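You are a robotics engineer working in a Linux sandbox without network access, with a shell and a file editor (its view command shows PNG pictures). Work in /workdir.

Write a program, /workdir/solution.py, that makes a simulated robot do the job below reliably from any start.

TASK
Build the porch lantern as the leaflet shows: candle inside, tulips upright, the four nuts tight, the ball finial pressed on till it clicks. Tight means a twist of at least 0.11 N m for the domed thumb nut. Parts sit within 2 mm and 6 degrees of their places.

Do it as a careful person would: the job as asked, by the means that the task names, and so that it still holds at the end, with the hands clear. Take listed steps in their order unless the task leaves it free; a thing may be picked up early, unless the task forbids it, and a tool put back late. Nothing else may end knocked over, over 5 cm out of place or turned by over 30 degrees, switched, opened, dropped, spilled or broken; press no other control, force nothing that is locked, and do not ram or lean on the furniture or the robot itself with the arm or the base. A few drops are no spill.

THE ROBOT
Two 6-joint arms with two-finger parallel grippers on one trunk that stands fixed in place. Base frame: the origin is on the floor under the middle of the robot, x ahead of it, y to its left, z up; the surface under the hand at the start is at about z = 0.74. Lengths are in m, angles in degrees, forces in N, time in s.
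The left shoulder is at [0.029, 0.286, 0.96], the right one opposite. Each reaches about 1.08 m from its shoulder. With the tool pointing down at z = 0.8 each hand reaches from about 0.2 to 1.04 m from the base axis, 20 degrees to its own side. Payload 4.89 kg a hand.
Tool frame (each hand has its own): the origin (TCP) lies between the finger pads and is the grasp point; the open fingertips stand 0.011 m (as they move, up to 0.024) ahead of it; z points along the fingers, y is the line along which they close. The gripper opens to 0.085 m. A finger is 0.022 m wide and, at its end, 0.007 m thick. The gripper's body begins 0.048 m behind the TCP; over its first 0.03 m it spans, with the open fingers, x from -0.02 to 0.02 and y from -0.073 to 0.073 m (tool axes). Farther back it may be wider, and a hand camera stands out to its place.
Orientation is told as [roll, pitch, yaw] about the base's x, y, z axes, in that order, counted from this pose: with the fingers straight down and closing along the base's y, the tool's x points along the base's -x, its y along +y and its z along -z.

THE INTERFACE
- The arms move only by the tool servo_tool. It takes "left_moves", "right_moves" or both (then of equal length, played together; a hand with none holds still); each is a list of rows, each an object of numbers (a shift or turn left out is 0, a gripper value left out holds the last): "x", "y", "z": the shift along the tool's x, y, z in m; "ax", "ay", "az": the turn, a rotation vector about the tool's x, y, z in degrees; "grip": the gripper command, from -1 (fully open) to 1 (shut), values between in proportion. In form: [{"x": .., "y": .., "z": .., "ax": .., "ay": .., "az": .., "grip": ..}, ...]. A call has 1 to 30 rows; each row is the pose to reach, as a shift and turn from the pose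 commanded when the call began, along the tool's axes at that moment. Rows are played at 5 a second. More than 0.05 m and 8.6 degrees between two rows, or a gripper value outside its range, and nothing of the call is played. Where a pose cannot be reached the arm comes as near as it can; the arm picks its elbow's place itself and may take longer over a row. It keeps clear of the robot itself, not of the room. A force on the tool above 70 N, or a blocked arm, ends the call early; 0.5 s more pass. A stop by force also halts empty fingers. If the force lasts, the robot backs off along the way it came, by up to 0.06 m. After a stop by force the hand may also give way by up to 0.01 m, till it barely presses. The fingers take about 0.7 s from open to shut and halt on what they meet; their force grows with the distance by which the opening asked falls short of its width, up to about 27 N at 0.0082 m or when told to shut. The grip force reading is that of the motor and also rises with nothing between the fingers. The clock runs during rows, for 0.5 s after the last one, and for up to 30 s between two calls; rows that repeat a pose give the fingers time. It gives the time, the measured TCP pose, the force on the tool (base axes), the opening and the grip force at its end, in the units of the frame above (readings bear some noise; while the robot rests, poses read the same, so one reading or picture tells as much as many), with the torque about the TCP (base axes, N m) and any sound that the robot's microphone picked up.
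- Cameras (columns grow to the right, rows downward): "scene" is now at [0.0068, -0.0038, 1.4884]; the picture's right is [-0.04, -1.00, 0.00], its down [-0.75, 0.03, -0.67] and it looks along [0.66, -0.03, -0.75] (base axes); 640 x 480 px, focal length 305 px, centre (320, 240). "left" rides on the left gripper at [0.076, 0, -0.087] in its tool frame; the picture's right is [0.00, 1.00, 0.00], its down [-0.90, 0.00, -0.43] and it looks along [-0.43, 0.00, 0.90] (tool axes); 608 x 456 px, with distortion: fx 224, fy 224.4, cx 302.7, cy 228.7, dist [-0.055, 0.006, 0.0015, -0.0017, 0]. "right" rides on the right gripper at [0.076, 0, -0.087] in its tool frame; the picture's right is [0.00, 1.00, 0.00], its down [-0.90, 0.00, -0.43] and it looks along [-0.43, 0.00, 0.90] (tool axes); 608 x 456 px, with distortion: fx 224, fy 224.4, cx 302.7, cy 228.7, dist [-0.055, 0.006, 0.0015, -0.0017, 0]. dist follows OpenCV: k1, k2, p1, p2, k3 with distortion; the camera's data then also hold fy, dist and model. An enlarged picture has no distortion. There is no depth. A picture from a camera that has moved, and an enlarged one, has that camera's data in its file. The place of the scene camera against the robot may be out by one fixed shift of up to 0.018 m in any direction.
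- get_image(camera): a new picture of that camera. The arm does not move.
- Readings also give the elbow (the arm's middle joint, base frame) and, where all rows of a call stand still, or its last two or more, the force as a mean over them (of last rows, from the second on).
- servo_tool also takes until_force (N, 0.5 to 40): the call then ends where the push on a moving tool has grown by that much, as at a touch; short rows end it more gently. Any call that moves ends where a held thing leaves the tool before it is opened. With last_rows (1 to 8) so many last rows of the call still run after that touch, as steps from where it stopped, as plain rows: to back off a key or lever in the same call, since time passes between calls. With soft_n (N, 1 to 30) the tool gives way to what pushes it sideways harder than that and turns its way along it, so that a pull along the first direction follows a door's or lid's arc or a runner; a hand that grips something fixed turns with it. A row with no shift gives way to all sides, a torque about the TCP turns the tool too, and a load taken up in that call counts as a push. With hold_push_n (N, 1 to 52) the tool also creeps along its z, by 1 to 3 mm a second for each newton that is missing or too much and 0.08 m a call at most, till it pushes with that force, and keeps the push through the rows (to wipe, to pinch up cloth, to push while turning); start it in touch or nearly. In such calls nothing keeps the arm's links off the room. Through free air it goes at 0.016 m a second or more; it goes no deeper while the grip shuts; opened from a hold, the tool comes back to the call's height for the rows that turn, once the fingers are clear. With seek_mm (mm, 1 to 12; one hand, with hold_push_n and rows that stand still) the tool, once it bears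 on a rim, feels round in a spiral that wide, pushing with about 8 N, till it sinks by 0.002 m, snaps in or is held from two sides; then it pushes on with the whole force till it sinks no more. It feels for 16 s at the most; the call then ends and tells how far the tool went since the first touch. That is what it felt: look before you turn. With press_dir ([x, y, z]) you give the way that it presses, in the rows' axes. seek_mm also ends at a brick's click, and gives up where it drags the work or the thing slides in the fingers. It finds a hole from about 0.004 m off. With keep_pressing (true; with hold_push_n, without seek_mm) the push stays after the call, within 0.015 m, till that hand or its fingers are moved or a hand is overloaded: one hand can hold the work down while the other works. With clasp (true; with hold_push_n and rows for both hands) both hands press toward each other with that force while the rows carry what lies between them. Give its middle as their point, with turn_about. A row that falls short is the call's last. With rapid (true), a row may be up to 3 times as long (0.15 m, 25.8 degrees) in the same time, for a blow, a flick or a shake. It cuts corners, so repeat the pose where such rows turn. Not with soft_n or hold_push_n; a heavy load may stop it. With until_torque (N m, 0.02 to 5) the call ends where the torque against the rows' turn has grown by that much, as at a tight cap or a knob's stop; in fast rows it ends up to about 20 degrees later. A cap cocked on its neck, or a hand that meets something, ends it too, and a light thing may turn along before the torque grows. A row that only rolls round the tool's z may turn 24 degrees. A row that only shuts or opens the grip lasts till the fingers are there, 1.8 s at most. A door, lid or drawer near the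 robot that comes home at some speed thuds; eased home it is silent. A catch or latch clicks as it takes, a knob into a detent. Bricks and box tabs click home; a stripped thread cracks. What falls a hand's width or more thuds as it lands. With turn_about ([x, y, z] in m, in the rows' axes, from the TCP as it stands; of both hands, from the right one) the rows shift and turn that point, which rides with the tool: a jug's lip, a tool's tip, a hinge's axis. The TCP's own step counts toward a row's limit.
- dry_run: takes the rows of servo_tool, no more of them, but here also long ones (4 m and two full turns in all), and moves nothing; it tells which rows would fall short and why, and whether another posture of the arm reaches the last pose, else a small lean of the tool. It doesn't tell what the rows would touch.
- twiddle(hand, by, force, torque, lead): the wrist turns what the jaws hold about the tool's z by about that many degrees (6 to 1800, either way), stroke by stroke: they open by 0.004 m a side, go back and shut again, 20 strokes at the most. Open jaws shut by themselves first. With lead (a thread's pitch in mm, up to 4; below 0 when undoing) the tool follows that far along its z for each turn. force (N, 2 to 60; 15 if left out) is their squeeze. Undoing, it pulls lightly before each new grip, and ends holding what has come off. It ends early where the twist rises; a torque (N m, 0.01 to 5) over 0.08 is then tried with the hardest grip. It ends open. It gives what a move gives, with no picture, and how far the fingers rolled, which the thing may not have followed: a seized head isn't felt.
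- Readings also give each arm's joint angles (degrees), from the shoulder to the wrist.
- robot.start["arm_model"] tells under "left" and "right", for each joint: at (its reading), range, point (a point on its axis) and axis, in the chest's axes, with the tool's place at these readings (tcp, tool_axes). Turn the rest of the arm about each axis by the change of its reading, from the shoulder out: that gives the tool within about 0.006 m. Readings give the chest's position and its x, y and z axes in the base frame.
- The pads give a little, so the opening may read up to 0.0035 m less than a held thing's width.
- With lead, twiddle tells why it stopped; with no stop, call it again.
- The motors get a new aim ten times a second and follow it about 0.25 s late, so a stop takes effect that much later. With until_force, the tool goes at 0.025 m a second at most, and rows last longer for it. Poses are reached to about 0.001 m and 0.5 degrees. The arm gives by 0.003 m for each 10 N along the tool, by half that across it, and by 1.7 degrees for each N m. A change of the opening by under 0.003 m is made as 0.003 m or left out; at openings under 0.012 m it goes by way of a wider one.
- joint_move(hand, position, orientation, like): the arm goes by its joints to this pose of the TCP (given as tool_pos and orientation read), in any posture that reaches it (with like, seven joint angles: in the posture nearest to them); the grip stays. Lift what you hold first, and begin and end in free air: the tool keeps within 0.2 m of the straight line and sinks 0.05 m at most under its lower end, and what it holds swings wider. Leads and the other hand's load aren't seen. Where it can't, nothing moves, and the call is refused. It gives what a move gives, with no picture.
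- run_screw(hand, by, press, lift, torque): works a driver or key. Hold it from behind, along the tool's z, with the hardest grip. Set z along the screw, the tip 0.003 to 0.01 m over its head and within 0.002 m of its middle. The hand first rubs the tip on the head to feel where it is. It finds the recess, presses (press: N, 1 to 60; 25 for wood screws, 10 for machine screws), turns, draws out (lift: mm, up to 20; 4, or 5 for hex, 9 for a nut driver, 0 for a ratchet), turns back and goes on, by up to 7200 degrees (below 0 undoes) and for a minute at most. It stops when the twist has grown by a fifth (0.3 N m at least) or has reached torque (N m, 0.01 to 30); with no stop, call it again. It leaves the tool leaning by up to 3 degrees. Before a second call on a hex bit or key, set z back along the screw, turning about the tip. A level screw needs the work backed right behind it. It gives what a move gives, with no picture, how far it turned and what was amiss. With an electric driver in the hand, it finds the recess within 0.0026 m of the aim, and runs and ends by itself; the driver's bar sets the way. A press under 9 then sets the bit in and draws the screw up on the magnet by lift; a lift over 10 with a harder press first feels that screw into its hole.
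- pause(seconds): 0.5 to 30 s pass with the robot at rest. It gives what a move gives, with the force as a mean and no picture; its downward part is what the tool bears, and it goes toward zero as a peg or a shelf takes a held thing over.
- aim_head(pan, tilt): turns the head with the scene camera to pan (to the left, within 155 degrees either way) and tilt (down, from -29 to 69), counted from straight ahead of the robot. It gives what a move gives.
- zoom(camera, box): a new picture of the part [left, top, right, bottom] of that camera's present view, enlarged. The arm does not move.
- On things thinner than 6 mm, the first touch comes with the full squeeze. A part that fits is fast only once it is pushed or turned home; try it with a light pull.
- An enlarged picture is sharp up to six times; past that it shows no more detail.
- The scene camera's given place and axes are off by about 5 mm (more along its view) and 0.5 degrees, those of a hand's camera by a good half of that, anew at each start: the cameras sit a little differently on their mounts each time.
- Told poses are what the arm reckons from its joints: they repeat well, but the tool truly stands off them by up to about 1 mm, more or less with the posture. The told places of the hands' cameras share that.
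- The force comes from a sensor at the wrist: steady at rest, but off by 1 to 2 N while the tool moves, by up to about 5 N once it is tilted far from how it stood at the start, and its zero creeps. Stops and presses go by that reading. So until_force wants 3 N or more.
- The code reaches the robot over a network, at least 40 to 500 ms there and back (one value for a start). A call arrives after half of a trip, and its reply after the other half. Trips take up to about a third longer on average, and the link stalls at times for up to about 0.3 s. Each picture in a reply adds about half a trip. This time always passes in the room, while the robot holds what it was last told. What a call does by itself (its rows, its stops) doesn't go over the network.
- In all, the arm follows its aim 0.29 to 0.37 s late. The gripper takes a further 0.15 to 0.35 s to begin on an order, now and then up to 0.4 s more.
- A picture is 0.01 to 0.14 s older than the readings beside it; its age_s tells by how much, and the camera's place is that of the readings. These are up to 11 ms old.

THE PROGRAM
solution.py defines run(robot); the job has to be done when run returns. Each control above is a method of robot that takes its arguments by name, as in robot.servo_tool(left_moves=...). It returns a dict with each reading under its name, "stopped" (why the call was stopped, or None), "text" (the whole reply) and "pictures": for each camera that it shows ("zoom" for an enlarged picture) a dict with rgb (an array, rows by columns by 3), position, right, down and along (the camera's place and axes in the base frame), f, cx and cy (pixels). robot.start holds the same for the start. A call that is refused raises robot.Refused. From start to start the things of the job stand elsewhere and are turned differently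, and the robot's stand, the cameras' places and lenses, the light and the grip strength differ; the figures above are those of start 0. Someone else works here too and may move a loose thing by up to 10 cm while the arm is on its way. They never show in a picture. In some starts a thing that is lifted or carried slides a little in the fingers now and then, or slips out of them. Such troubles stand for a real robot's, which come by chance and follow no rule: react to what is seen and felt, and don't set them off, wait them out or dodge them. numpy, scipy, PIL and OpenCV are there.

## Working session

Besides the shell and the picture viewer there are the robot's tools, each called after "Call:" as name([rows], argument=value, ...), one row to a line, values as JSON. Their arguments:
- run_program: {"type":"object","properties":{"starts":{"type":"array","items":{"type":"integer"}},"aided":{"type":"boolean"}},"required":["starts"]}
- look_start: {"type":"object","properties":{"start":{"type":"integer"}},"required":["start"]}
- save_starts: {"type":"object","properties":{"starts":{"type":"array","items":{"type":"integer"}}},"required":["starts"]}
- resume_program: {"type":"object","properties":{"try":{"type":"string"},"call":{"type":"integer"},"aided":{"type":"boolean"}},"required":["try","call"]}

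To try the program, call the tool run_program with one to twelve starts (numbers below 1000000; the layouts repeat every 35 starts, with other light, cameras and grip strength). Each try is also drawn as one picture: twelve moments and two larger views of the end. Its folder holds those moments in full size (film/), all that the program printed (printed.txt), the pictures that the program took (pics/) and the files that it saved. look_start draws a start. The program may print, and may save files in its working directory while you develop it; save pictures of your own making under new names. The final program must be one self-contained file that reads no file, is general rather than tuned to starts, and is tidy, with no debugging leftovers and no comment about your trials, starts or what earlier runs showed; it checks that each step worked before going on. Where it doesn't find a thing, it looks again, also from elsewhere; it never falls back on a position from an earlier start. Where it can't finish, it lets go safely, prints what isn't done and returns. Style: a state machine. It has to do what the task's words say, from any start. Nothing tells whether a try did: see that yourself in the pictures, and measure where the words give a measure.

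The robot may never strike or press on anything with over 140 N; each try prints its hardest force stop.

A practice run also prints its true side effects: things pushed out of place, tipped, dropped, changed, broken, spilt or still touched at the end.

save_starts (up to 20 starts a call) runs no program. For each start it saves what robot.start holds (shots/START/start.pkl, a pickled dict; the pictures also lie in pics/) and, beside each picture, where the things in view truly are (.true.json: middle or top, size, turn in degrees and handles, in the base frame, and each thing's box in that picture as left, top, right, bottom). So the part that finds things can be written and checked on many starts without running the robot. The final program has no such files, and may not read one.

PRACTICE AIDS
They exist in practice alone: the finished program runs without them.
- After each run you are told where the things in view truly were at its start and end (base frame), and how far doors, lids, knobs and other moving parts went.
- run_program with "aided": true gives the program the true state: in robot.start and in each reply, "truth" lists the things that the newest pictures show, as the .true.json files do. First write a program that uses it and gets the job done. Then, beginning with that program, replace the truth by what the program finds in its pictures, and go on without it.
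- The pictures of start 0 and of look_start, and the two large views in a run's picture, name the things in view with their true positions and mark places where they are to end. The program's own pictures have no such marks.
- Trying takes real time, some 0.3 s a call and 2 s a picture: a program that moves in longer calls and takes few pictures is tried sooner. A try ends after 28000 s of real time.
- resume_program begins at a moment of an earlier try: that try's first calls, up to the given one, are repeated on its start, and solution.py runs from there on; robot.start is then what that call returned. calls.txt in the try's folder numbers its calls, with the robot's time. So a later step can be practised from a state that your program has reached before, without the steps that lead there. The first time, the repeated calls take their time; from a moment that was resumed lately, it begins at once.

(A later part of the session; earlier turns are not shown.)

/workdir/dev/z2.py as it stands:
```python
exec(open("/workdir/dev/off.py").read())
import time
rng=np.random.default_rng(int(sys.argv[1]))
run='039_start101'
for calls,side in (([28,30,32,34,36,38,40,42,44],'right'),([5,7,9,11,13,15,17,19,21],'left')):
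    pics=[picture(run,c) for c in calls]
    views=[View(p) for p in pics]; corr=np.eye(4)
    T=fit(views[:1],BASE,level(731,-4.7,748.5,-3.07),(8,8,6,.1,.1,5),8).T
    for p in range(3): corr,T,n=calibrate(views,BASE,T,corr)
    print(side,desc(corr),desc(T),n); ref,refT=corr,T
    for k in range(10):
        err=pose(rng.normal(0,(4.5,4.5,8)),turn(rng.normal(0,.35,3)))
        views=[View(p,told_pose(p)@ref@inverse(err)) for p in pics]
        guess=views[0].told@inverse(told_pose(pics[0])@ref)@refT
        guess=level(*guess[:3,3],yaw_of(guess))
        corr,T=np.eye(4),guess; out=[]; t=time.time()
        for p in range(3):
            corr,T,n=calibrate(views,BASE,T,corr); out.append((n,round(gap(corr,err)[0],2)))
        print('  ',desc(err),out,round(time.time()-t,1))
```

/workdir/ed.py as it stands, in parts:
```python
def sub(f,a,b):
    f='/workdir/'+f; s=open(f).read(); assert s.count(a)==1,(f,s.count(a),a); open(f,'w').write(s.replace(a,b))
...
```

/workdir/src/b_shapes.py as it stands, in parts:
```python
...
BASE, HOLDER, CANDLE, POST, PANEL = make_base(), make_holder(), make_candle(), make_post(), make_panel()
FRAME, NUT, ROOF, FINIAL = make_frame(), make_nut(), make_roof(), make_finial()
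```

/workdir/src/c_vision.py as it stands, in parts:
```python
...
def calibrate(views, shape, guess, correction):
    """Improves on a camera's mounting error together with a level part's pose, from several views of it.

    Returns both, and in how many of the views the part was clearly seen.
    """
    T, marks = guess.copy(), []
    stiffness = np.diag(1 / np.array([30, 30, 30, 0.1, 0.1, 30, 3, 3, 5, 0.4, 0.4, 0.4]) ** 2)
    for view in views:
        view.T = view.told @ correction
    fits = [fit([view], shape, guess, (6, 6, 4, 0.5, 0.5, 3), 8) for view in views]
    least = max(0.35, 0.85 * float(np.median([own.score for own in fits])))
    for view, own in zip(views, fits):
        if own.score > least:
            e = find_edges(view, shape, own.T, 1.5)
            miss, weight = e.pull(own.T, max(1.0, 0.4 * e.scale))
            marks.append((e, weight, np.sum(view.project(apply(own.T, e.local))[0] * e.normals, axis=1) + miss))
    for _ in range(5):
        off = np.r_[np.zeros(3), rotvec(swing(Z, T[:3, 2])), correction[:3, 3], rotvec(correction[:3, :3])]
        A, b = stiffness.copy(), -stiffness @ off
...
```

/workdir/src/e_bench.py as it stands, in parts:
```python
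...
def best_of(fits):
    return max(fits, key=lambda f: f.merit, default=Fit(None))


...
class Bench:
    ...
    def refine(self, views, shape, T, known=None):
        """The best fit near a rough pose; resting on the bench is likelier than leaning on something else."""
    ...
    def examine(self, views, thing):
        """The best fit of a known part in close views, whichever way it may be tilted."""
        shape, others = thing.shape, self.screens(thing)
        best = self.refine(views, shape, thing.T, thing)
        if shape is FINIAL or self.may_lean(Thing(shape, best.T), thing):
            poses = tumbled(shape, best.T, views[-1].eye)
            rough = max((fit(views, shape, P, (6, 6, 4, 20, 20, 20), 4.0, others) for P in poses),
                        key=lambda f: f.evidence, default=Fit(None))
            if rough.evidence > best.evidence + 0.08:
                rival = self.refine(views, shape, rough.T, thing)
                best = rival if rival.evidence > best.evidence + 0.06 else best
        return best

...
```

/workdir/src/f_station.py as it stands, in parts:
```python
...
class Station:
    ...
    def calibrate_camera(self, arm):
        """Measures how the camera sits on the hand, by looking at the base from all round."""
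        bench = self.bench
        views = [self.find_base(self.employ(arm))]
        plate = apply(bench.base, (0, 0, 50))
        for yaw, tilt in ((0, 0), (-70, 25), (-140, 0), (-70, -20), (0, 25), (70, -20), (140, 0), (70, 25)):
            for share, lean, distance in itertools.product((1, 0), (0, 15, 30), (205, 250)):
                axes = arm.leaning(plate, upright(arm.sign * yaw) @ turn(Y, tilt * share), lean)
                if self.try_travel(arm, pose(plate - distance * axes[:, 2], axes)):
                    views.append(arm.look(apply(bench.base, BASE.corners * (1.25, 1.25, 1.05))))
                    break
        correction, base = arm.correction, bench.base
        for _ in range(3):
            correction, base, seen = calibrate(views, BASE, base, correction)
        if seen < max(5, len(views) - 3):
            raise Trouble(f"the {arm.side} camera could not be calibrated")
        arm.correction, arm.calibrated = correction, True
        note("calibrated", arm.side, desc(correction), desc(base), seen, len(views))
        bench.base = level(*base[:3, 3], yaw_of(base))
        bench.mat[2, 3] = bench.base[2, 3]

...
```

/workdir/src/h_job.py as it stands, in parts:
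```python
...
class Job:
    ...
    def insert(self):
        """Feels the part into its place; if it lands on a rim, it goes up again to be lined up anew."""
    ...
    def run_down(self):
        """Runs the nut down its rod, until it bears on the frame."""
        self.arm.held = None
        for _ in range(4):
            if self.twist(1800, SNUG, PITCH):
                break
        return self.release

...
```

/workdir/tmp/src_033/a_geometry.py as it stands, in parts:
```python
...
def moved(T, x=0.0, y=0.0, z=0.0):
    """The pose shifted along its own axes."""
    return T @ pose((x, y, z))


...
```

```bash
cd /workdir; grep -n "def moved" -A4 src/a_geometry.py; grep -n "^PANEL" -A6 src/b_shapes.py | head -30; cat > tmp/p.py <<'EOF'
import sys; sys.path.insert(0,'/workdir')
from ed import *
sub('src/c_vision.py','max(0.35, 0.85 * float','max(0.35, 0.8 * float')
sub('src/f_station.py','''        for _ in range(3):
            correction, base, seen = calibrate(views, BASE, base, correction)
        if seen < max(5, len(views) - 3):''','''        for _ in range(4):
            correction, base, seen = calibrate(views, BASE, base, correction)
        if seen < 5:''')
sub('src/e_bench.py','''        best = self.refine(views, shape, thing.T, thing)
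        if shape is FINIAL''','''        best = self.refine(views, shape, thing.T, thing)
        if shape is PANEL and best.merit < 0.75:        # it is so thin that a fit may hang on one of its edges
            best = best_of([best] + [self.refine(views, shape, moved(thing.T, y=side), thing) for side in (-3, 3)])
        if shape is FINIAL''')
EOF
python3 tmp/p.py; cd dev; OMP_NUM_THREADS=1 python3 z2.py 1
```

```text
35:def moved(T, x=0.0, y=0.0, z=0.0):
36-    """The pose shifted along its own axes."""
37-    return T @ pose((x, y, z))
38-
39-
224:PANEL_RACK = [box((-35.5, 35.5), side, (0, 15.5)) for side in ((-11.5, -3), (3, 11.5))]
225-POST_PEG = [box((-3, 3), (-3, 3), (0, 16))]
226-FRAME_RESTS = [box(side, (-40.5, 40.5), (-12, 0)) for side in ((-60.5, -49.5), (49.5, 60.5))]
227-BASE, HOLDER, CANDLE, POST, PANEL = make_base(), make_holder(), make_candle(), make_post(), make_panel()
228-FRAME, NUT, ROOF, FINIAL = make_frame(), make_nut(), make_roof(), make_finial()
229-
right [ 0.58  4.33 10.24  0.02 -0.08 -0.15] [731.45  -5.34 749.19  -0.16  -0.06  -3.36] 9
   [ 1.56  3.7   2.64 -0.46  0.32  0.15] [(8, 0.16), (9, 0.04), (9, 0.05)] 1.3
   [-2.42  2.62  2.92  0.1   0.01  0.19] [(9, 0.03), (9, 0.02), (9, 0.02)] 1.3
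   [-3.31 -0.73 -3.86  0.21  0.01 -0.1 ] [(9, 0.04), (9, 0.05), (9, 0.04)] 1.3
   [-3.52 -1.16  0.07 -0.1   0.45  0.35] [(9, 0.08), (9, 0.06), (9, 0.06)] 1.3
   [-12.2   -8.5   -1.4   -0.15   0.07   0.08] [(5, 4.34), (9, 0.16), (9, 0.15)] 1.2
   [ 9.53 -5.   -3.02  0.72  0.22  0.23] [(5, 9.07), (7, 0.28), (9, 0.09)] 1.2
   [-2.31 -7.42  1.34  0.04 -0.43 -0.24] [(7, 0.27), (9, 0.1), (9, 0.09)] 0.7
   [-0.32 -4.25 -0.79  0.03  0.01 -0.18] [(9, 0.07), (9, 0.07), (9, 0.07)] 0.7
   [ 2.67  4.01  2.57 -0.29  0.26 -0.18] [(8, 0.12), (9, 0.04), (9, 0.04)] 0.7
   [ 3.96 -4.82  7.32 -0.01 -0.44 -0.11] [(9, 0.1), (9, 0.1), (9, 0.11)] 0.7
left [-0.99  3.79  1.26 -0.12 -0.18  0.02] [732.91  -5.27 749.31  -0.21  -0.06  -3.23] 9
   [ 0.24  1.23 -7.86 -0.39  0.07 -0.16] [(9, 0.06), (9, 0.06), (9, 0.06)] 1.2
   [  1.06   3.42 -13.19   0.09   0.43  -0.1 ] [(9, 0.07), (9, 0.07), (9, 0.07)] 1.1
   [-3.65  3.39  2.03  0.31 -0.12 -0.52] [(9, 0.09), (9, 0.1), (9, 0.1)] 1.2
   [-0.5  -2.01  6.2   0.07 -0.57 -0.42] [(9, 0.03), (9, 0.03), (9, 0.03)] 1.0
   [ 3.98  3.06 -5.12 -0.    0.16  0.16] [(9, 0.02), (9, 0.03), (9, 0.02)] 1.0
   [ 3.94  1.15 -0.76 -0.09  0.37 -0.79] [(9, 0.13), (9, 0.12), (9, 0.13)] 1.0
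   [ -0.62   0.15 -11.4    0.12  -0.23   0.3 ] [(9, 0.05), (9, 0.04), (9, 0.05)] 1.0
   [-0.57  3.01  9.75  0.14 -0.31 -0.53] [(9, 0.05), (9, 0.05), (9, 0.05)] 0.9
   [ 7.89 -0.5  -5.51  0.05 -0.07  0.3 ] [(7, 0.42), (9, 0.1), (9, 0.1)] 1.1
   [ 0.15  0.06 -5.72  0.16 -0.36  0.23] [(9, 0.06), (9, 0.06), (9, 0.06)] 0.8
```

```bash
cd /workdir; python3 tidy.py; wc solution.py; cp solution.py tmp/solution_v040.py
```

```text
undefined []
unused ['run', '_', '__init__']
unused attrs set()
2606 lines; long: []
  2606  15649 124879 solution.py
```

Call:
run_program(starts=[175,176,178,179,180,181,182,183,184,206])

```text
start 175: the program ran to its end; ended at 2031 s after 601 calls; force stops 0; side effects: none; picture: runs/040_start175/film.png
truly, at the start (base frame, m): lantern base middle [0.615, -0.006, 0.828], turned 87.0 degrees; candle holder middle [0.538, -0.294, 0.758], turned 125.0 degrees; battery candle middle [0.508, 0.048, 0.78], turned -19.0 degrees; grooved corner post middle [0.645, 0.13, 0.809], turned -90.0 degrees; tulip panel middle [0.62, -0.15, 0.807], turned -90.0 degrees; grooved corner post middle [0.725, 0.13, 0.809], turned -90.0 degrees; tulip panel middle [0.665, -0.15, 0.807], turned -90.0 degrees; grooved corner post middle [0.645, 0.19, 0.809], turned 0.0 degrees; tulip panel middle [0.71, -0.15, 0.807], turned -90.0 degrees; grooved corner post middle [0.725, 0.19, 0.809], turned 0.0 degrees; tulip panel middle [0.755, -0.15, 0.807], turned -90.0 degrees; lantern top frame middle [0.72, 0.305, 0.766], turned -90.0 degrees; lantern roof middle [0.634, -0.362, 0.78], turned 102.0 degrees; domed thumb nut middle [0.496, -0.213, 0.756], turned -44.0 degrees; domed thumb nut middle [0.657, 0.09, 0.756], turned -88.0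 degrees; domed thumb nut middle [0.578, 0.288, 0.756], turned 61.0 degrees
truly, at the end (base frame, m): lantern base middle [0.614, -0.006, 0.828], turned 85.0 degrees; candle holder middle [0.613, -0.006, 0.776], turned 135.0 degrees; battery candle middle [0.613, -0.007, 0.801], turned 5.0 degrees; grooved corner post middle [0.668, 0.039, 0.827], turned 173.0 degrees; tulip panel middle [0.663, -0.012, 0.828], turned -95.0 degrees; grooved corner post middle [0.568, 0.048, 0.827], turned -95.0 degrees; tulip panel middle [0.617, 0.044, 0.828], turned 175.0 degrees; grooved corner post middle [0.659, -0.061, 0.827], turned 85.0 degrees; tulip panel middle [0.609, -0.056, 0.828], turned 174.0 degrees; grooved corner post middle [0.559, -0.052, 0.827], turned -6.0 degrees; tulip panel middle [0.564, -0.002, 0.828], turned -95.0 degrees; lantern top frame middle [0.613, -0.007, 0.892], turned -95.0 degrees; lantern roof middle [0.614, -0.006, 0.92], turned 175.0 degrees; domed thumb nut middle [0.559, -0.052, 0.907], turned -65.0 degrees; domed thumb nut middle [0.668, 0.039, 0.907], turned 73.0 degrees; domed thumb nut middle [0.568, 0.048, 0.907], turned -16.0 degrees
fitted a holder
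fitted a candle
fitted a post
fitted a post
fitted a post
fitted a post
fitted a panel
fitted a panel
fitted a panel
fitted a panel
fitted a frame
the nut stands 0.16 N m
fitted a nut
the nut stands 0.17 N m
fitted a nut
the nut stands 0.16 N m
fitted a nut
approach: the nut is not where it was
the nut stands 0.17 N m
fitted a nut
fitted a roof
fitted a finial
the lantern is built

start 176: the program ran to its end; ended at 1118 s after 341 calls; force stops 0; side effects: none; picture: runs/040_start176/film.png
truly, at the start (base frame, m): lantern base middle [0.575, 0.031, 0.828], turned 91.0 degrees; candle holder middle [0.529, -0.232, 0.758], turned -89.0 degrees; battery candle middle [0.433, -0.186, 0.78], turned -41.0 degrees; grooved corner post middle [0.534, 0.173, 0.809], turned -89.0 degrees; tulip panel middle [0.512, -0.107, 0.807], turned -89.0 degrees; grooved corner post middle [0.614, 0.174, 0.809], turned -89.0 degrees; tulip panel middle [0.557, -0.107, 0.807], turned -89.0 degrees; grooved corner post middle [0.533, 0.233, 0.809], turned 1.0 degrees; tulip panel middle [0.602, -0.106, 0.807], turned -89.0 degrees; grooved corner post middle [0.613, 0.234, 0.809], turned 1.0 degrees; tulip panel middle [0.647, -0.106, 0.807], turned -89.0 degrees; lantern top frame middle [0.607, 0.349, 0.766], turned -89.0 degrees; lantern roof middle [0.591, -0.34, 0.778], turned -49.0 degrees; domed thumb nut middle [0.442, 0.355, 0.756], turned -105.0 degrees; domed thumb nut middle [0.573, 0.231, 0.756], turned -28.0 degrees; domed thumb nut middle [0.475, 0.425, 0.756], turned 82.0 degrees
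truly, at the end (base frame, m): lantern base middle [0.575, 0.031, 0.828], turned 91.0 degrees; candle holder middle [0.575, 0.031, 0.776], turned -74.0 degrees; battery candle middle [0.575, 0.031, 0.801], turned -40.0 degrees; grooved corner post middle [0.624, 0.081, 0.827], turned -178.0 degrees; tulip panel middle [0.625, 0.032, 0.828], turned -89.0 degrees; grooved corner post middle [0.524, 0.08, 0.827], turned -89.0 degrees; tulip panel middle [0.499, -0.072, 0.771], turned -113.0 degrees; grooved corner post middle [0.626, -0.018, 0.827], turned 93.0 degrees; tulip panel middle [0.576, -0.019, 0.828], turned -179.0 degrees; grooved corner post middle [0.526, -0.02, 0.827], turned 0.0 degrees; tulip panel middle [0.574, 0.08, 0.828], turned -179.0 degrees; lantern top frame middle [0.607, 0.349, 0.766], turned -89.0 degrees; lantern roof middle [0.591, -0.341, 0.778], turned -49.0 degrees; domed thumb nut middle [0.442, 0.355, 0.756], turned -105.0 degrees; domed thumb nut middle [0.573, 0.231, 0.756], turned -28.0 degrees; domed thumb nut middle [0.475, 0.425, 0.756], turned 82.0 degrees
fitted a holder
fitted a candle
fitted a post
fitted a post
fitted a post
fitted a post
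fitted a panel
carry: the right arm stopped in row 6 (right hand): the held thing left the tool; the commanded pose is now the measured one
fitted a panel
fitted a panel
choose: no way to take a panel
choose: no way to take a panel
choose: no way to take a panel
choose: no way to take a panel
choose: no way to take a panel
choose: no way to take a panel
choose: no way to take a panel
choose: no way to take a panel
choose: no way to take a panel
choose: no way to take a panel
choose: no way to take a panel
choose: no way to take a panel
choose: no way to take a panel
not done: panel, frame, nut, nut, nut, nut, roof, finial

start 178: the program ran to its end; ended at 2009 s after 614 calls; force stops 0; side effects: none; picture: runs/040_start178/film.png
truly, at the start (base frame, m): lantern base middle [0.474, 0.073, 0.828], turned -89.0 degrees; candle holder middle [0.353, -0.24, 0.758], turned -170.0 degrees; battery candle middle [0.3, -0.056, 0.78], turned 12.0 degrees; grooved corner post middle [0.432, 0.192, 0.809], turned -89.0 degrees; tulip panel middle [0.411, -0.088, 0.807], turned -89.0 degrees; grooved corner post middle [0.512, 0.193, 0.809], turned -89.0 degrees; tulip panel middle [0.456, -0.088, 0.807], turned -89.0 degrees; grooved corner post middle [0.431, 0.252, 0.809], turned 1.0 degrees; tulip panel middle [0.501, -0.087, 0.807], turned -89.0 degrees; grooved corner post middle [0.511, 0.253, 0.809], turned 1.0 degrees; tulip panel middle [0.545, -0.086, 0.807], turned -89.0 degrees; lantern top frame middle [0.505, 0.368, 0.766], turned -89.0 degrees; lantern roof middle [0.537, -0.247, 0.78], turned 166.0 degrees; domed thumb nut middle [0.296, 0.088, 0.756], turned -94.0 degrees; domed thumb nut middle [0.299, 0.261, 0.756], turned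 58.0 degrees; domed thumb nut middle [0.613, 0.308, 0.748], turned 91.0 degrees
truly, at the end (base frame, m): lantern base middle [0.471, 0.074, 0.828], turned -89.0 degrees; grooved corner post middle [0.521, 0.126, 0.827], turned -179.0 degrees; tulip panel middle [0.522, 0.076, 0.828], turned -89.0 degrees; grooved corner post middle [0.42, 0.123, 0.827], turned -87.0 degrees; tulip panel middle [0.473, 0.025, 0.828], turned -179.0 degrees; grooved corner post middle [0.523, 0.025, 0.827], turned 90.0 degrees; tulip panel middle [0.47, 0.125, 0.828], turned -178.0 degrees; grooved corner post middle [0.423, 0.023, 0.827], turned 2.0 degrees; tulip panel middle [0.422, 0.073, 0.828], turned -89.0 degrees; lantern top frame middle [0.471, 0.074, 0.892], turned -88.0 degrees; lantern roof middle [0.472, 0.075, 0.92], turned -179.0 degrees; domed thumb nut middle [0.523, 0.025, 0.907], turned -161.0 degrees; domed thumb nut middle [0.42, 0.123, 0.907], turned -27.0 degrees; domed thumb nut middle [0.52, 0.125, 0.907], turned 24.0 degrees; domed thumb nut middle [0.423, 0.023, 0.907], turned -72.0 degrees; ball finial middle [0.472, 0.075, 0.958], turned 62.0 degrees
fitted a holder
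fitted a candle
fitted a post
fitted a post
fitted a post
fitted a post
fitted a panel
fitted a panel
fitted a panel
fitted a panel
fitted a frame
the nut stands 0.16 N m
fitted a nut
the nut stands 0.24 N m
fitted a nut
the nut stands 0.17 N m
fitted a nut
the nut stands 0.16 N m
fitted a nut
fitted a roof
fitted a finial
the lantern is built

start 179: the program ran to its end; ended at 2054 s after 653 calls; force stops 0; side effects: none; picture: runs/040_start179/film.png
truly, at the start (base frame, m): lantern base middle [0.552, -0.043, 0.828], turned 80.0 degrees; candle holder middle [0.658, -0.382, 0.755], turned 162.0 degrees; battery candle middle [0.382, -0.283, 0.78], turned -175.0 degrees; grooved corner post middle [0.488, 0.095, 0.809], turned -90.0 degrees; tulip panel middle [0.464, -0.185, 0.807], turned -90.0 degrees; grooved corner post middle [0.568, 0.096, 0.809], turned -90.0 degrees; tulip panel middle [0.509, -0.185, 0.807], turned -90.0 degrees; grooved corner post middle [0.488, 0.155, 0.809], turned 0.0 degrees; tulip panel middle [0.554, -0.184, 0.807], turned -90.0 degrees; grooved corner post middle [0.568, 0.156, 0.809], turned 0.0 degrees; tulip panel middle [0.599, -0.184, 0.807], turned -90.0 degrees; lantern top frame middle [0.563, 0.271, 0.766], turned -90.0 degrees; lantern roof middle [0.566, -0.347, 0.78], turned 19.0 degrees; domed thumb nut middle [0.388, 0.288, 0.756], turned -82.0 degrees; domed thumb nut middle [0.383, 0.047, 0.756], turned -127.0 degrees; domed thumb nut middle [0.614, 0.062, 0.756], turned 90.0 degrees
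truly, at the end (base frame, m): lantern base middle [0.552, -0.042, 0.828], turned 78.0 degrees; candle holder middle [0.552, -0.042, 0.776], turned 178.0 degrees; grooved corner post middle [0.611, -0.003, 0.827], turned 168.0 degrees; tulip panel middle [0.601, -0.053, 0.828], turned -102.0 degrees; grooved corner post middle [0.513, 0.017, 0.827], turned -102.0 degrees; tulip panel middle [0.562, 0.006, 0.828], turned 168.0 degrees; grooved corner post middle [0.591, -0.101, 0.827], turned 79.0 degrees; tulip panel middle [0.541, -0.091, 0.828], turned 168.0 degrees; grooved corner post middle [0.493, -0.081, 0.827], turned -12.0 degrees; tulip panel middle [0.502, -0.032, 0.828], turned -102.0 degrees; lantern top frame middle [0.552, -0.042, 0.892], turned -102.0 degrees; lantern roof middle [0.551, -0.042, 0.92], turned 78.0 degrees; domed thumb nut middle [0.493, -0.081, 0.907], turned 56.0 degrees; domed thumb nut middle [0.513, 0.017, 0.907], turned 57.0 degrees; domed thumb nut middle [0.591, -0.101, 0.907], turned -38.0 degrees; domed thumb nut middle [0.611, -0.003, 0.907], turned -56.0 degrees
fitted a holder
fitted a candle
fitted a post
fitted a post
fitted a post
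fitted a post
fitted a panel
fitted a panel
fitted a panel
fitted a panel
fitted a frame
the nut stands 0.17 N m
fitted a nut
the nut stands 0.15 N m
fitted a nut
the nut stands 0.22 N m
fitted a nut
the nut stands 0.22 N m
fitted a nut
fitted a roof
fitted a finial
the lantern is built

start 180: the program ran to its end; ended at 2196 s after 641 calls; force stops 0; side effects: none; picture: runs/040_start180/film.png
truly, at the start (base frame, m): lantern base middle [0.775, 0.046, 0.828], turned -76.0 degrees; candle holder middle [0.716, -0.328, 0.758], turned -20.0 degrees; battery candle middle [0.54, -0.221, 0.78], turned -30.0 degrees; grooved corner post middle [0.698, 0.17, 0.809], turned -91.0 degrees; tulip panel middle [0.67, -0.11, 0.807], turned -91.0 degrees; grooved corner post middle [0.778, 0.169, 0.809], turned -91.0 degrees; tulip panel middle [0.715, -0.11, 0.807], turned -91.0 degrees; grooved corner post middle [0.699, 0.23, 0.809], turned -1.0 degrees; tulip panel middle [0.76, -0.111, 0.807], turned -91.0 degrees; grooved corner post middle [0.779, 0.229, 0.809], turned -1.0 degrees; tulip panel middle [0.805, -0.112, 0.807], turned -91.0 degrees; lantern top frame middle [0.775, 0.344, 0.766], turned -91.0 degrees; lantern roof middle [0.783, -0.246, 0.78], turned -91.0 degrees; domed thumb nut middle [0.576, 0.319, 0.756], turned -45.0 degrees; domed thumb nut middle [0.64, 0.145, 0.756], turned -51.0 degrees; domed thumb nut middle [0.683, 0.353, 0.756], turned 129.0 degrees
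truly, at the end (base frame, m): lantern base middle [0.773, 0.047, 0.828], turned -77.0 degrees; candle holder middle [0.773, 0.047, 0.776], turned 8.0 degrees; battery candle middle [0.774, 0.047, 0.801], turned -17.0 degrees; grooved corner post middle [0.811, 0.107, 0.827], turned -167.0 degrees; tulip panel middle [0.823, 0.059, 0.828], turned -77.0 degrees; grooved corner post middle [0.713, 0.085, 0.827], turned -77.0 degrees; tulip panel middle [0.762, 0.096, 0.828], turned 13.0 degrees; grooved corner post middle [0.833, 0.009, 0.827], turned 102.0 degrees; tulip panel middle [0.784, -0.002, 0.828], turned -167.0 degrees; grooved corner post middle [0.736, -0.013, 0.827], turned 13.0 degrees; tulip panel middle [0.725, 0.036, 0.828], turned -77.0 degrees; lantern top frame middle [0.773, 0.047, 0.892], turned -77.0 degrees; lantern roof middle [0.774, 0.047, 0.92], turned -77.0 degrees; domed thumb nut middle [0.833, 0.009, 0.907], turned -127.0 degrees; domed thumb nut middle [0.811, 0.107, 0.907], turned 61.0 degrees; domed thumb nut middle [0.736, -0.013, 0.907], turned -68.0 degrees
fitted a holder
fitted a candle
fitted a post
fitted a post
fitted a post
carry: the left arm stopped in row 11 (left hand): the held thing left the tool; the commanded pose is now the measured one
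fitted a post
fitted a panel
fitted a panel
fitted a panel
fitted a panel
fitted a frame
lift: the left arm stopped in row 4 (left hand): the held thing left the tool; the commanded pose is now the measured one
the nut stands 0.17 N m
fitted a nut
the nut stands 0.16 N m
fitted a nut
approach: the nut is not where it was
the nut stands 0.15 N m
fitted a nut
lift: the left arm stopped in row 4 (left hand): the held thing left the tool; the commanded pose is now the measured one
the nut stands 0.23 N m
fitted a nut
fitted a roof
fitted a finial
the lantern is built

start 181: the program ran to its end; ended at 2166 s after 572 calls; force stops 0; side effects: none; picture: runs/040_start181/film.png
truly, at the start (base frame, m): lantern base middle [0.535, 0.06, 0.828], turned -90.0 degrees; candle holder middle [0.437, -0.304, 0.758], turned 147.0 degrees; battery candle middle [0.369, 0.15, 0.78], turned 121.0 degrees; grooved corner post middle [0.495, 0.18, 0.809], turned -90.0 degrees; tulip panel middle [0.47, -0.1, 0.807], turned -90.0 degrees; grooved corner post middle [0.575, 0.18, 0.809], turned -90.0 degrees; tulip panel middle [0.515, -0.1, 0.807], turned -90.0 degrees; grooved corner post middle [0.495, 0.24, 0.809], turned 0.0 degrees; tulip panel middle [0.56, -0.1, 0.807], turned -90.0 degrees; grooved corner post middle [0.575, 0.24, 0.809], turned 0.0 degrees; tulip panel middle [0.605, -0.1, 0.807], turned -90.0 degrees; lantern top frame middle [0.57, 0.355, 0.766], turned -90.0 degrees; lantern roof middle [0.647, -0.226, 0.78], turned 24.0 degrees; domed thumb nut middle [0.438, 0.296, 0.756], turned -17.0 degrees; domed thumb nut middle [0.647, 0.197, 0.756], turned -15.0 degrees; domed thumb nut middle [0.363, 0.21, 0.756], turned 174.0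 degrees
truly, at the end (base frame, m): lantern base middle [0.534, 0.061, 0.828], turned -92.0 degrees; candle holder middle [0.534, 0.06, 0.776], turned 160.0 degrees; battery candle middle [0.534, 0.061, 0.801], turned 119.0 degrees; grooved corner post middle [0.586, 0.109, 0.827], turned 178.0 degrees; tulip panel middle [0.584, 0.059, 0.828], turned -92.0 degrees; grooved corner post middle [0.485, 0.113, 0.827], turned -92.0 degrees; tulip panel middle [0.532, 0.011, 0.828], turned 178.0 degrees; grooved corner post middle [0.582, 0.009, 0.827], turned 89.0 degrees; tulip panel middle [0.536, 0.111, 0.828], turned 178.0 degrees; grooved corner post middle [0.482, 0.013, 0.827], turned -2.0 degrees; tulip panel middle [0.483, 0.063, 0.828], turned -92.0 degrees; lantern top frame middle [0.534, 0.061, 0.892], turned -92.0 degrees; lantern roof middle [0.534, 0.061, 0.92], turned 88.0 degrees; domed thumb nut middle [0.586, 0.109, 0.907], turned -66.0 degrees; domed thumb nut middle [0.482, 0.013, 0.907], turned -25.0 degrees; domed thumb nut middle [0.486, 0.113, 0.907], turned -1.0 degrees
fitted a holder
fitted a candle
fitted a post
fitted a post
fitted a post
fitted a post
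fitted a panel
fitted a panel
fitted a panel
fitted a panel
fitted a frame
the nut stands 0.25 N m
fitted a nut
the nut stands 0.22 N m
fitted a nut
the nut stands 0.16 N m
fitted a nut
the nut stands 0.25 N m
fitted a nut
fitted a roof
fitted a finial
the lantern is built

start 182: the program ran to its end; ended at 2444 s after 695 calls; force stops 0; side effects: none; picture: runs/040_start182/film.png
truly, at the start (base frame, m): lantern base middle [0.682, 0.003, 0.828], turned 19.0 degrees; candle holder middle [0.634, -0.334, 0.758], turned -59.0 degrees; battery candle middle [0.519, -0.227, 0.78], turned 94.0 degrees; grooved corner post middle [0.648, 0.141, 0.809], turned -91.0 degrees; tulip panel middle [0.619, -0.139, 0.807], turned -91.0 degrees; grooved corner post middle [0.728, 0.14, 0.809], turned -91.0 degrees; tulip panel middle [0.664, -0.139, 0.807], turned -91.0 degrees; grooved corner post middle [0.649, 0.201, 0.809], turned -1.0 degrees; tulip panel middle [0.709, -0.14, 0.807], turned -91.0 degrees; grooved corner post middle [0.729, 0.2, 0.809], turned -1.0 degrees; tulip panel middle [0.754, -0.141, 0.807], turned -91.0 degrees; lantern top frame middle [0.726, 0.315, 0.766], turned -91.0 degrees; lantern roof middle [0.814, -0.278, 0.778], turned -39.0 degrees; domed thumb nut middle [0.768, 0.126, 0.756], turned 22.0 degrees; domed thumb nut middle [0.525, 0.225, 0.756], turned 71.0 degrees; domed thumb nut middle [0.537, 0.101, 0.756], turned -120.0 degrees
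truly, at the end (base frame, m): lantern base middle [0.683, 0.003, 0.828], turned 16.0 degrees; candle holder middle [0.683, 0.004, 0.776], turned -42.0 degrees; battery candle middle [0.683, 0.003, 0.801], turned 117.0 degrees; grooved corner post middle [0.717, 0.065, 0.827], turned -164.0 degrees; tulip panel middle [0.731, 0.018, 0.828], turned -74.0 degrees; grooved corner post middle [0.621, 0.037, 0.827], turned -74.0 degrees; tulip panel middle [0.698, -0.045, 0.828], turned -163.0 degrees; grooved corner post middle [0.745, -0.031, 0.827], turned 106.0 degrees; tulip panel middle [0.669, 0.051, 0.828], turned -164.0 degrees; grooved corner post middle [0.649, -0.059, 0.827], turned 16.0 degrees; tulip panel middle [0.635, -0.011, 0.828], turned -74.0 degrees; lantern top frame middle [0.683, 0.004, 0.892], turned -73.0 degrees; lantern roof middle [0.683, 0.004, 0.92], turned 16.0 degrees; domed thumb nut middle [0.649, -0.059, 0.907], turned 16.0 degrees; domed thumb nut middle [0.745, -0.03, 0.907], turned -26.0 degrees; domed thumb nut middle [0.717, 0.066, 0.907], turned -12.0 degrees
fitted a holder
fitted a candle
fitted a post
fitted a post
fitted a post
fitted a post
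fitted a panel
fitted a panel
fitted a panel
fitted a panel
fitted a frame
the nut stands 0.16 N m
fitted a nut
the nut stands 0.17 N m
fitted a nut
the nut stands 0.16 N m
fitted a nut
carry: the left arm stopped in row 14 (left hand): the held thing left the tool; the commanded pose is now the measured one
set_down: the left arm stopped in row 22 (left hand): the held thing left the tool; the commanded pose is now the measured one
the nut stands 0.19 N m
fitted a nut
fitted a roof
fitted a finial
the lantern is built

start 183: the program ran to its end; ended at 2299 s after 663 calls; force stops 0; side effects: none; picture: runs/040_start183/film.png
truly, at the start (base frame, m): lantern base middle [0.521, -0.066, 0.828], turned -164.0 degrees; candle holder middle [0.439, -0.334, 0.758], turned -55.0 degrees; battery candle middle [0.373, -0.257, 0.78], turned -34.0 degrees; grooved corner post middle [0.49, 0.069, 0.809], turned -90.0 degrees; tulip panel middle [0.465, -0.211, 0.807], turned -90.0 degrees; grooved corner post middle [0.57, 0.069, 0.809], turned -90.0 degrees; tulip panel middle [0.51, -0.211, 0.807], turned -90.0 degrees; grooved corner post middle [0.489, 0.129, 0.809], turned 0.0 degrees; tulip panel middle [0.555, -0.211, 0.807], turned -90.0 degrees; grooved corner post middle [0.569, 0.129, 0.809], turned 0.0 degrees; tulip panel middle [0.6, -0.21, 0.807], turned -90.0 degrees; lantern top frame middle [0.564, 0.244, 0.766], turned -90.0 degrees; lantern roof middle [0.555, -0.389, 0.78], turned -104.0 degrees; domed thumb nut middle [0.365, -0.044, 0.756], turned -14.0 degrees; domed thumb nut middle [0.36, 0.269, 0.756], turned 2.0 degrees; domed thumb nut middle [0.337, 0.228, 0.756], turned -85.0 degrees
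truly, at the end (base frame, m): lantern base middle [0.523, -0.065, 0.828], turned -166.0 degrees; candle holder middle [0.523, -0.065, 0.776], turned -25.0 degrees; battery candle middle [0.523, -0.065, 0.801], turned 3.0 degrees; grooved corner post middle [0.56, -0.004, 0.827], turned -166.0 degrees; tulip panel middle [0.572, -0.052, 0.828], turned -76.0 degrees; grooved corner post middle [0.463, -0.029, 0.827], turned -75.0 degrees; tulip panel middle [0.537, -0.114, 0.828], turned -166.0 degrees; grooved corner post middle [0.584, -0.102, 0.827], turned 105.0 degrees; tulip panel middle [0.512, -0.017, 0.828], turned -166.0 degrees; grooved corner post middle [0.488, -0.126, 0.827], turned 14.0 degrees; tulip panel middle [0.476, -0.078, 0.828], turned -76.0 degrees; lantern top frame middle [0.523, -0.065, 0.892], turned -75.0 degrees; lantern roof middle [0.524, -0.065, 0.92], turned -75.0 degrees; domed thumb nut middle [0.56, -0.004, 0.907], turned -62.0 degrees; domed thumb nut middle [0.487, -0.126, 0.907], turned -44.0 degrees; domed thumb nut middle [0.463, -0.029, 0.907], turned -63.0 degrees
fitted a holder
approach: the candle is not where it was
fitted a candle
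fitted a post
fitted a post
fitted a post
fitted a post
fitted a panel
fitted a panel
fitted a panel
fitted a panel
fitted a frame
the nut stands 0.23 N m
fitted a nut
the nut stands 0.15 N m
fitted a nut
the nut stands 0.15 N m
fitted a nut
set_down: the right arm stopped in row 7 (right hand): the held thing left the tool; the commanded pose is now the measured one
carry: the right arm stopped in row 5 (right hand): the held thing left the tool; the commanded pose is now the measured one
the nut stands 0.16 N m
fitted a nut
fitted a roof
fitted a finial
the lantern is built

start 184: the program ran to its end; ended at 2247 s after 669 calls; force stops 0; side effects: none; picture: runs/040_start184/film.png
truly, at the start (base frame, m): lantern base middle [0.485, 0.11, 0.828], turned -90.0 degrees; candle holder middle [0.452, -0.224, 0.758], turned 76.0 degrees; battery candle middle [0.333, 0.168, 0.78], turned 16.0 degrees; grooved corner post middle [0.445, 0.23, 0.809], turned -90.0 degrees; tulip panel middle [0.42, -0.05, 0.807], turned -90.0 degrees; grooved corner post middle [0.525, 0.23, 0.809], turned -90.0 degrees; tulip panel middle [0.465, -0.05, 0.807], turned -90.0 degrees; grooved corner post middle [0.445, 0.29, 0.809], turned 0.0 degrees; tulip panel middle [0.51, -0.05, 0.807], turned -90.0 degrees; grooved corner post middle [0.525, 0.29, 0.809], turned 0.0 degrees; tulip panel middle [0.555, -0.05, 0.807], turned -90.0 degrees; lantern top frame middle [0.52, 0.405, 0.766], turned -90.0 degrees; lantern roof middle [0.567, -0.25, 0.78], turned -40.0 degrees; domed thumb nut middle [0.568, 0.227, 0.756], turned -33.0 degrees; domed thumb nut middle [0.308, 0.093, 0.756], turned -57.0 degrees; domed thumb nut middle [0.593, 0.266, 0.756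], turned -13.0 degrees
truly, at the end (base frame, m): lantern base middle [0.484, 0.111, 0.828], turned -92.0 degrees; candle holder middle [0.483, 0.11, 0.776], turned 74.0 degrees; battery candle middle [0.484, 0.11, 0.801], turned 14.0 degrees; grooved corner post middle [0.535, 0.159, 0.827], turned 177.0 degrees; tulip panel middle [0.534, 0.109, 0.828], turned -92.0 degrees; grooved corner post middle [0.432, 0.062, 0.827], turned -2.0 degrees; tulip panel middle [0.486, 0.161, 0.828], turned 178.0 degrees; grooved corner post middle [0.532, 0.059, 0.827], turned 88.0 degrees; tulip panel middle [0.482, 0.061, 0.828], turned 178.0 degrees; grooved corner post middle [0.436, 0.162, 0.827], turned -92.0 degrees; tulip panel middle [0.434, 0.112, 0.828], turned -92.0 degrees; lantern top frame middle [0.484, 0.111, 0.892], turned -92.0 degrees; lantern roof middle [0.485, 0.111, 0.92], turned -2.0 degrees; domed thumb nut middle [0.432, 0.062, 0.907], turned -78.0 degrees; domed thumb nut middle [0.536, 0.159, 0.907], turned -120.0 degrees; domed thumb nut middle [0.436, 0.162, 0.907], turned -69.0 degrees
fitted a holder
fitted a candle
fitted a post
fitted a post
fitted a post
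fitted a post
fitted a panel
fitted a panel
fitted a panel
fitted a panel
fitted a frame
the nut stands 0.15 N m
fitted a nut
approach: the nut is not where it was
the nut stands 0.17 N m
fitted a nut
the nut stands 0.24 N m
fitted a nut
the nut stands 0.18 N m
fitted a nut
fitted a roof
fitted a finial
the lantern is built

start 206: the program ran to its end; ended at 2159 s after 618 calls; force stops 0; side effects: none; picture: runs/040_start206/film.png
truly, at the start (base frame, m): lantern base middle [0.732, -0.004, 0.828], turned 177.0 degrees; candle holder middle [0.814, -0.411, 0.757], turned 106.0 degrees; battery candle middle [0.561, -0.329, 0.78], turned -19.0 degrees; grooved corner post middle [0.691, 0.092, 0.809], turned -89.0 degrees; tulip panel middle [0.669, -0.188, 0.807], turned -89.0 degrees; grooved corner post middle [0.771, 0.093, 0.809], turned -89.0 degrees; tulip panel middle [0.714, -0.188, 0.807], turned -89.0 degrees; grooved corner post middle [0.691, 0.152, 0.809], turned 1.0 degrees; tulip panel middle [0.759, -0.187, 0.807], turned -89.0 degrees; grooved corner post middle [0.771, 0.153, 0.809], turned 1.0 degrees; tulip panel middle [0.804, -0.187, 0.807], turned -89.0 degrees; lantern top frame middle [0.765, 0.268, 0.766], turned -89.0 degrees; lantern roof middle [0.701, -0.33, 0.78], turned 101.0 degrees; domed thumb nut middle [0.64, -0.246, 0.756], turned -36.0 degrees; domed thumb nut middle [0.57, 0.269, 0.756], turned 156.0 degrees; domed thumb nut middle [0.524, -0.088, 0.747], turned 121.0 degrees
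truly, at the end (base frame, m): lantern base middle [0.732, -0.004, 0.828], turned 174.0 degrees; candle holder middle [0.732, -0.005, 0.776], turned 141.0 degrees; battery candle middle [0.73, -0.004, 0.801], turned -10.0 degrees; grooved corner post middle [0.776, -0.059, 0.827], turned 84.0 degrees; tulip panel middle [0.781, -0.01, 0.828], turned -96.0 degrees; grooved corner post middle [0.676, -0.049, 0.827], turned -6.0 degrees; tulip panel middle [0.736, 0.046, 0.828], turned 174.0 degrees; grooved corner post middle [0.786, 0.041, 0.827], turned 174.0 degrees; tulip panel middle [0.725, -0.054, 0.828], turned 174.0 degrees; grooved corner post middle [0.687, 0.051, 0.827], turned -96.0 degrees; tulip panel middle [0.682, 0.001, 0.828], turned -96.0 degrees; lantern top frame middle [0.731, -0.005, 0.892], turned -96.0 degrees; lantern roof middle [0.732, -0.004, 0.92], turned 84.0 degrees; domed thumb nut middle [0.687, 0.051, 0.907], turned -17.0 degrees; domed thumb nut middle [0.776, -0.059, 0.907], turned -17.0 degrees; domed thumb nut middle [0.677, -0.049, 0.907], turned 6.0 degrees
fitted a holder
fitted a candle
fitted a post
fitted a post
fitted a post
fitted a post
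fitted a panel
fitted a panel
fitted a panel
fitted a panel
fitted a frame
the nut stands 0.17 N m
fitted a nut
the nut stands 0.15 N m
fitted a nut
the nut stands 0.15 N m
fitted a nut
the nut stands 0.21 N m
fitted a nut
fitted a roof
fitted a finial
the lantern is built
```

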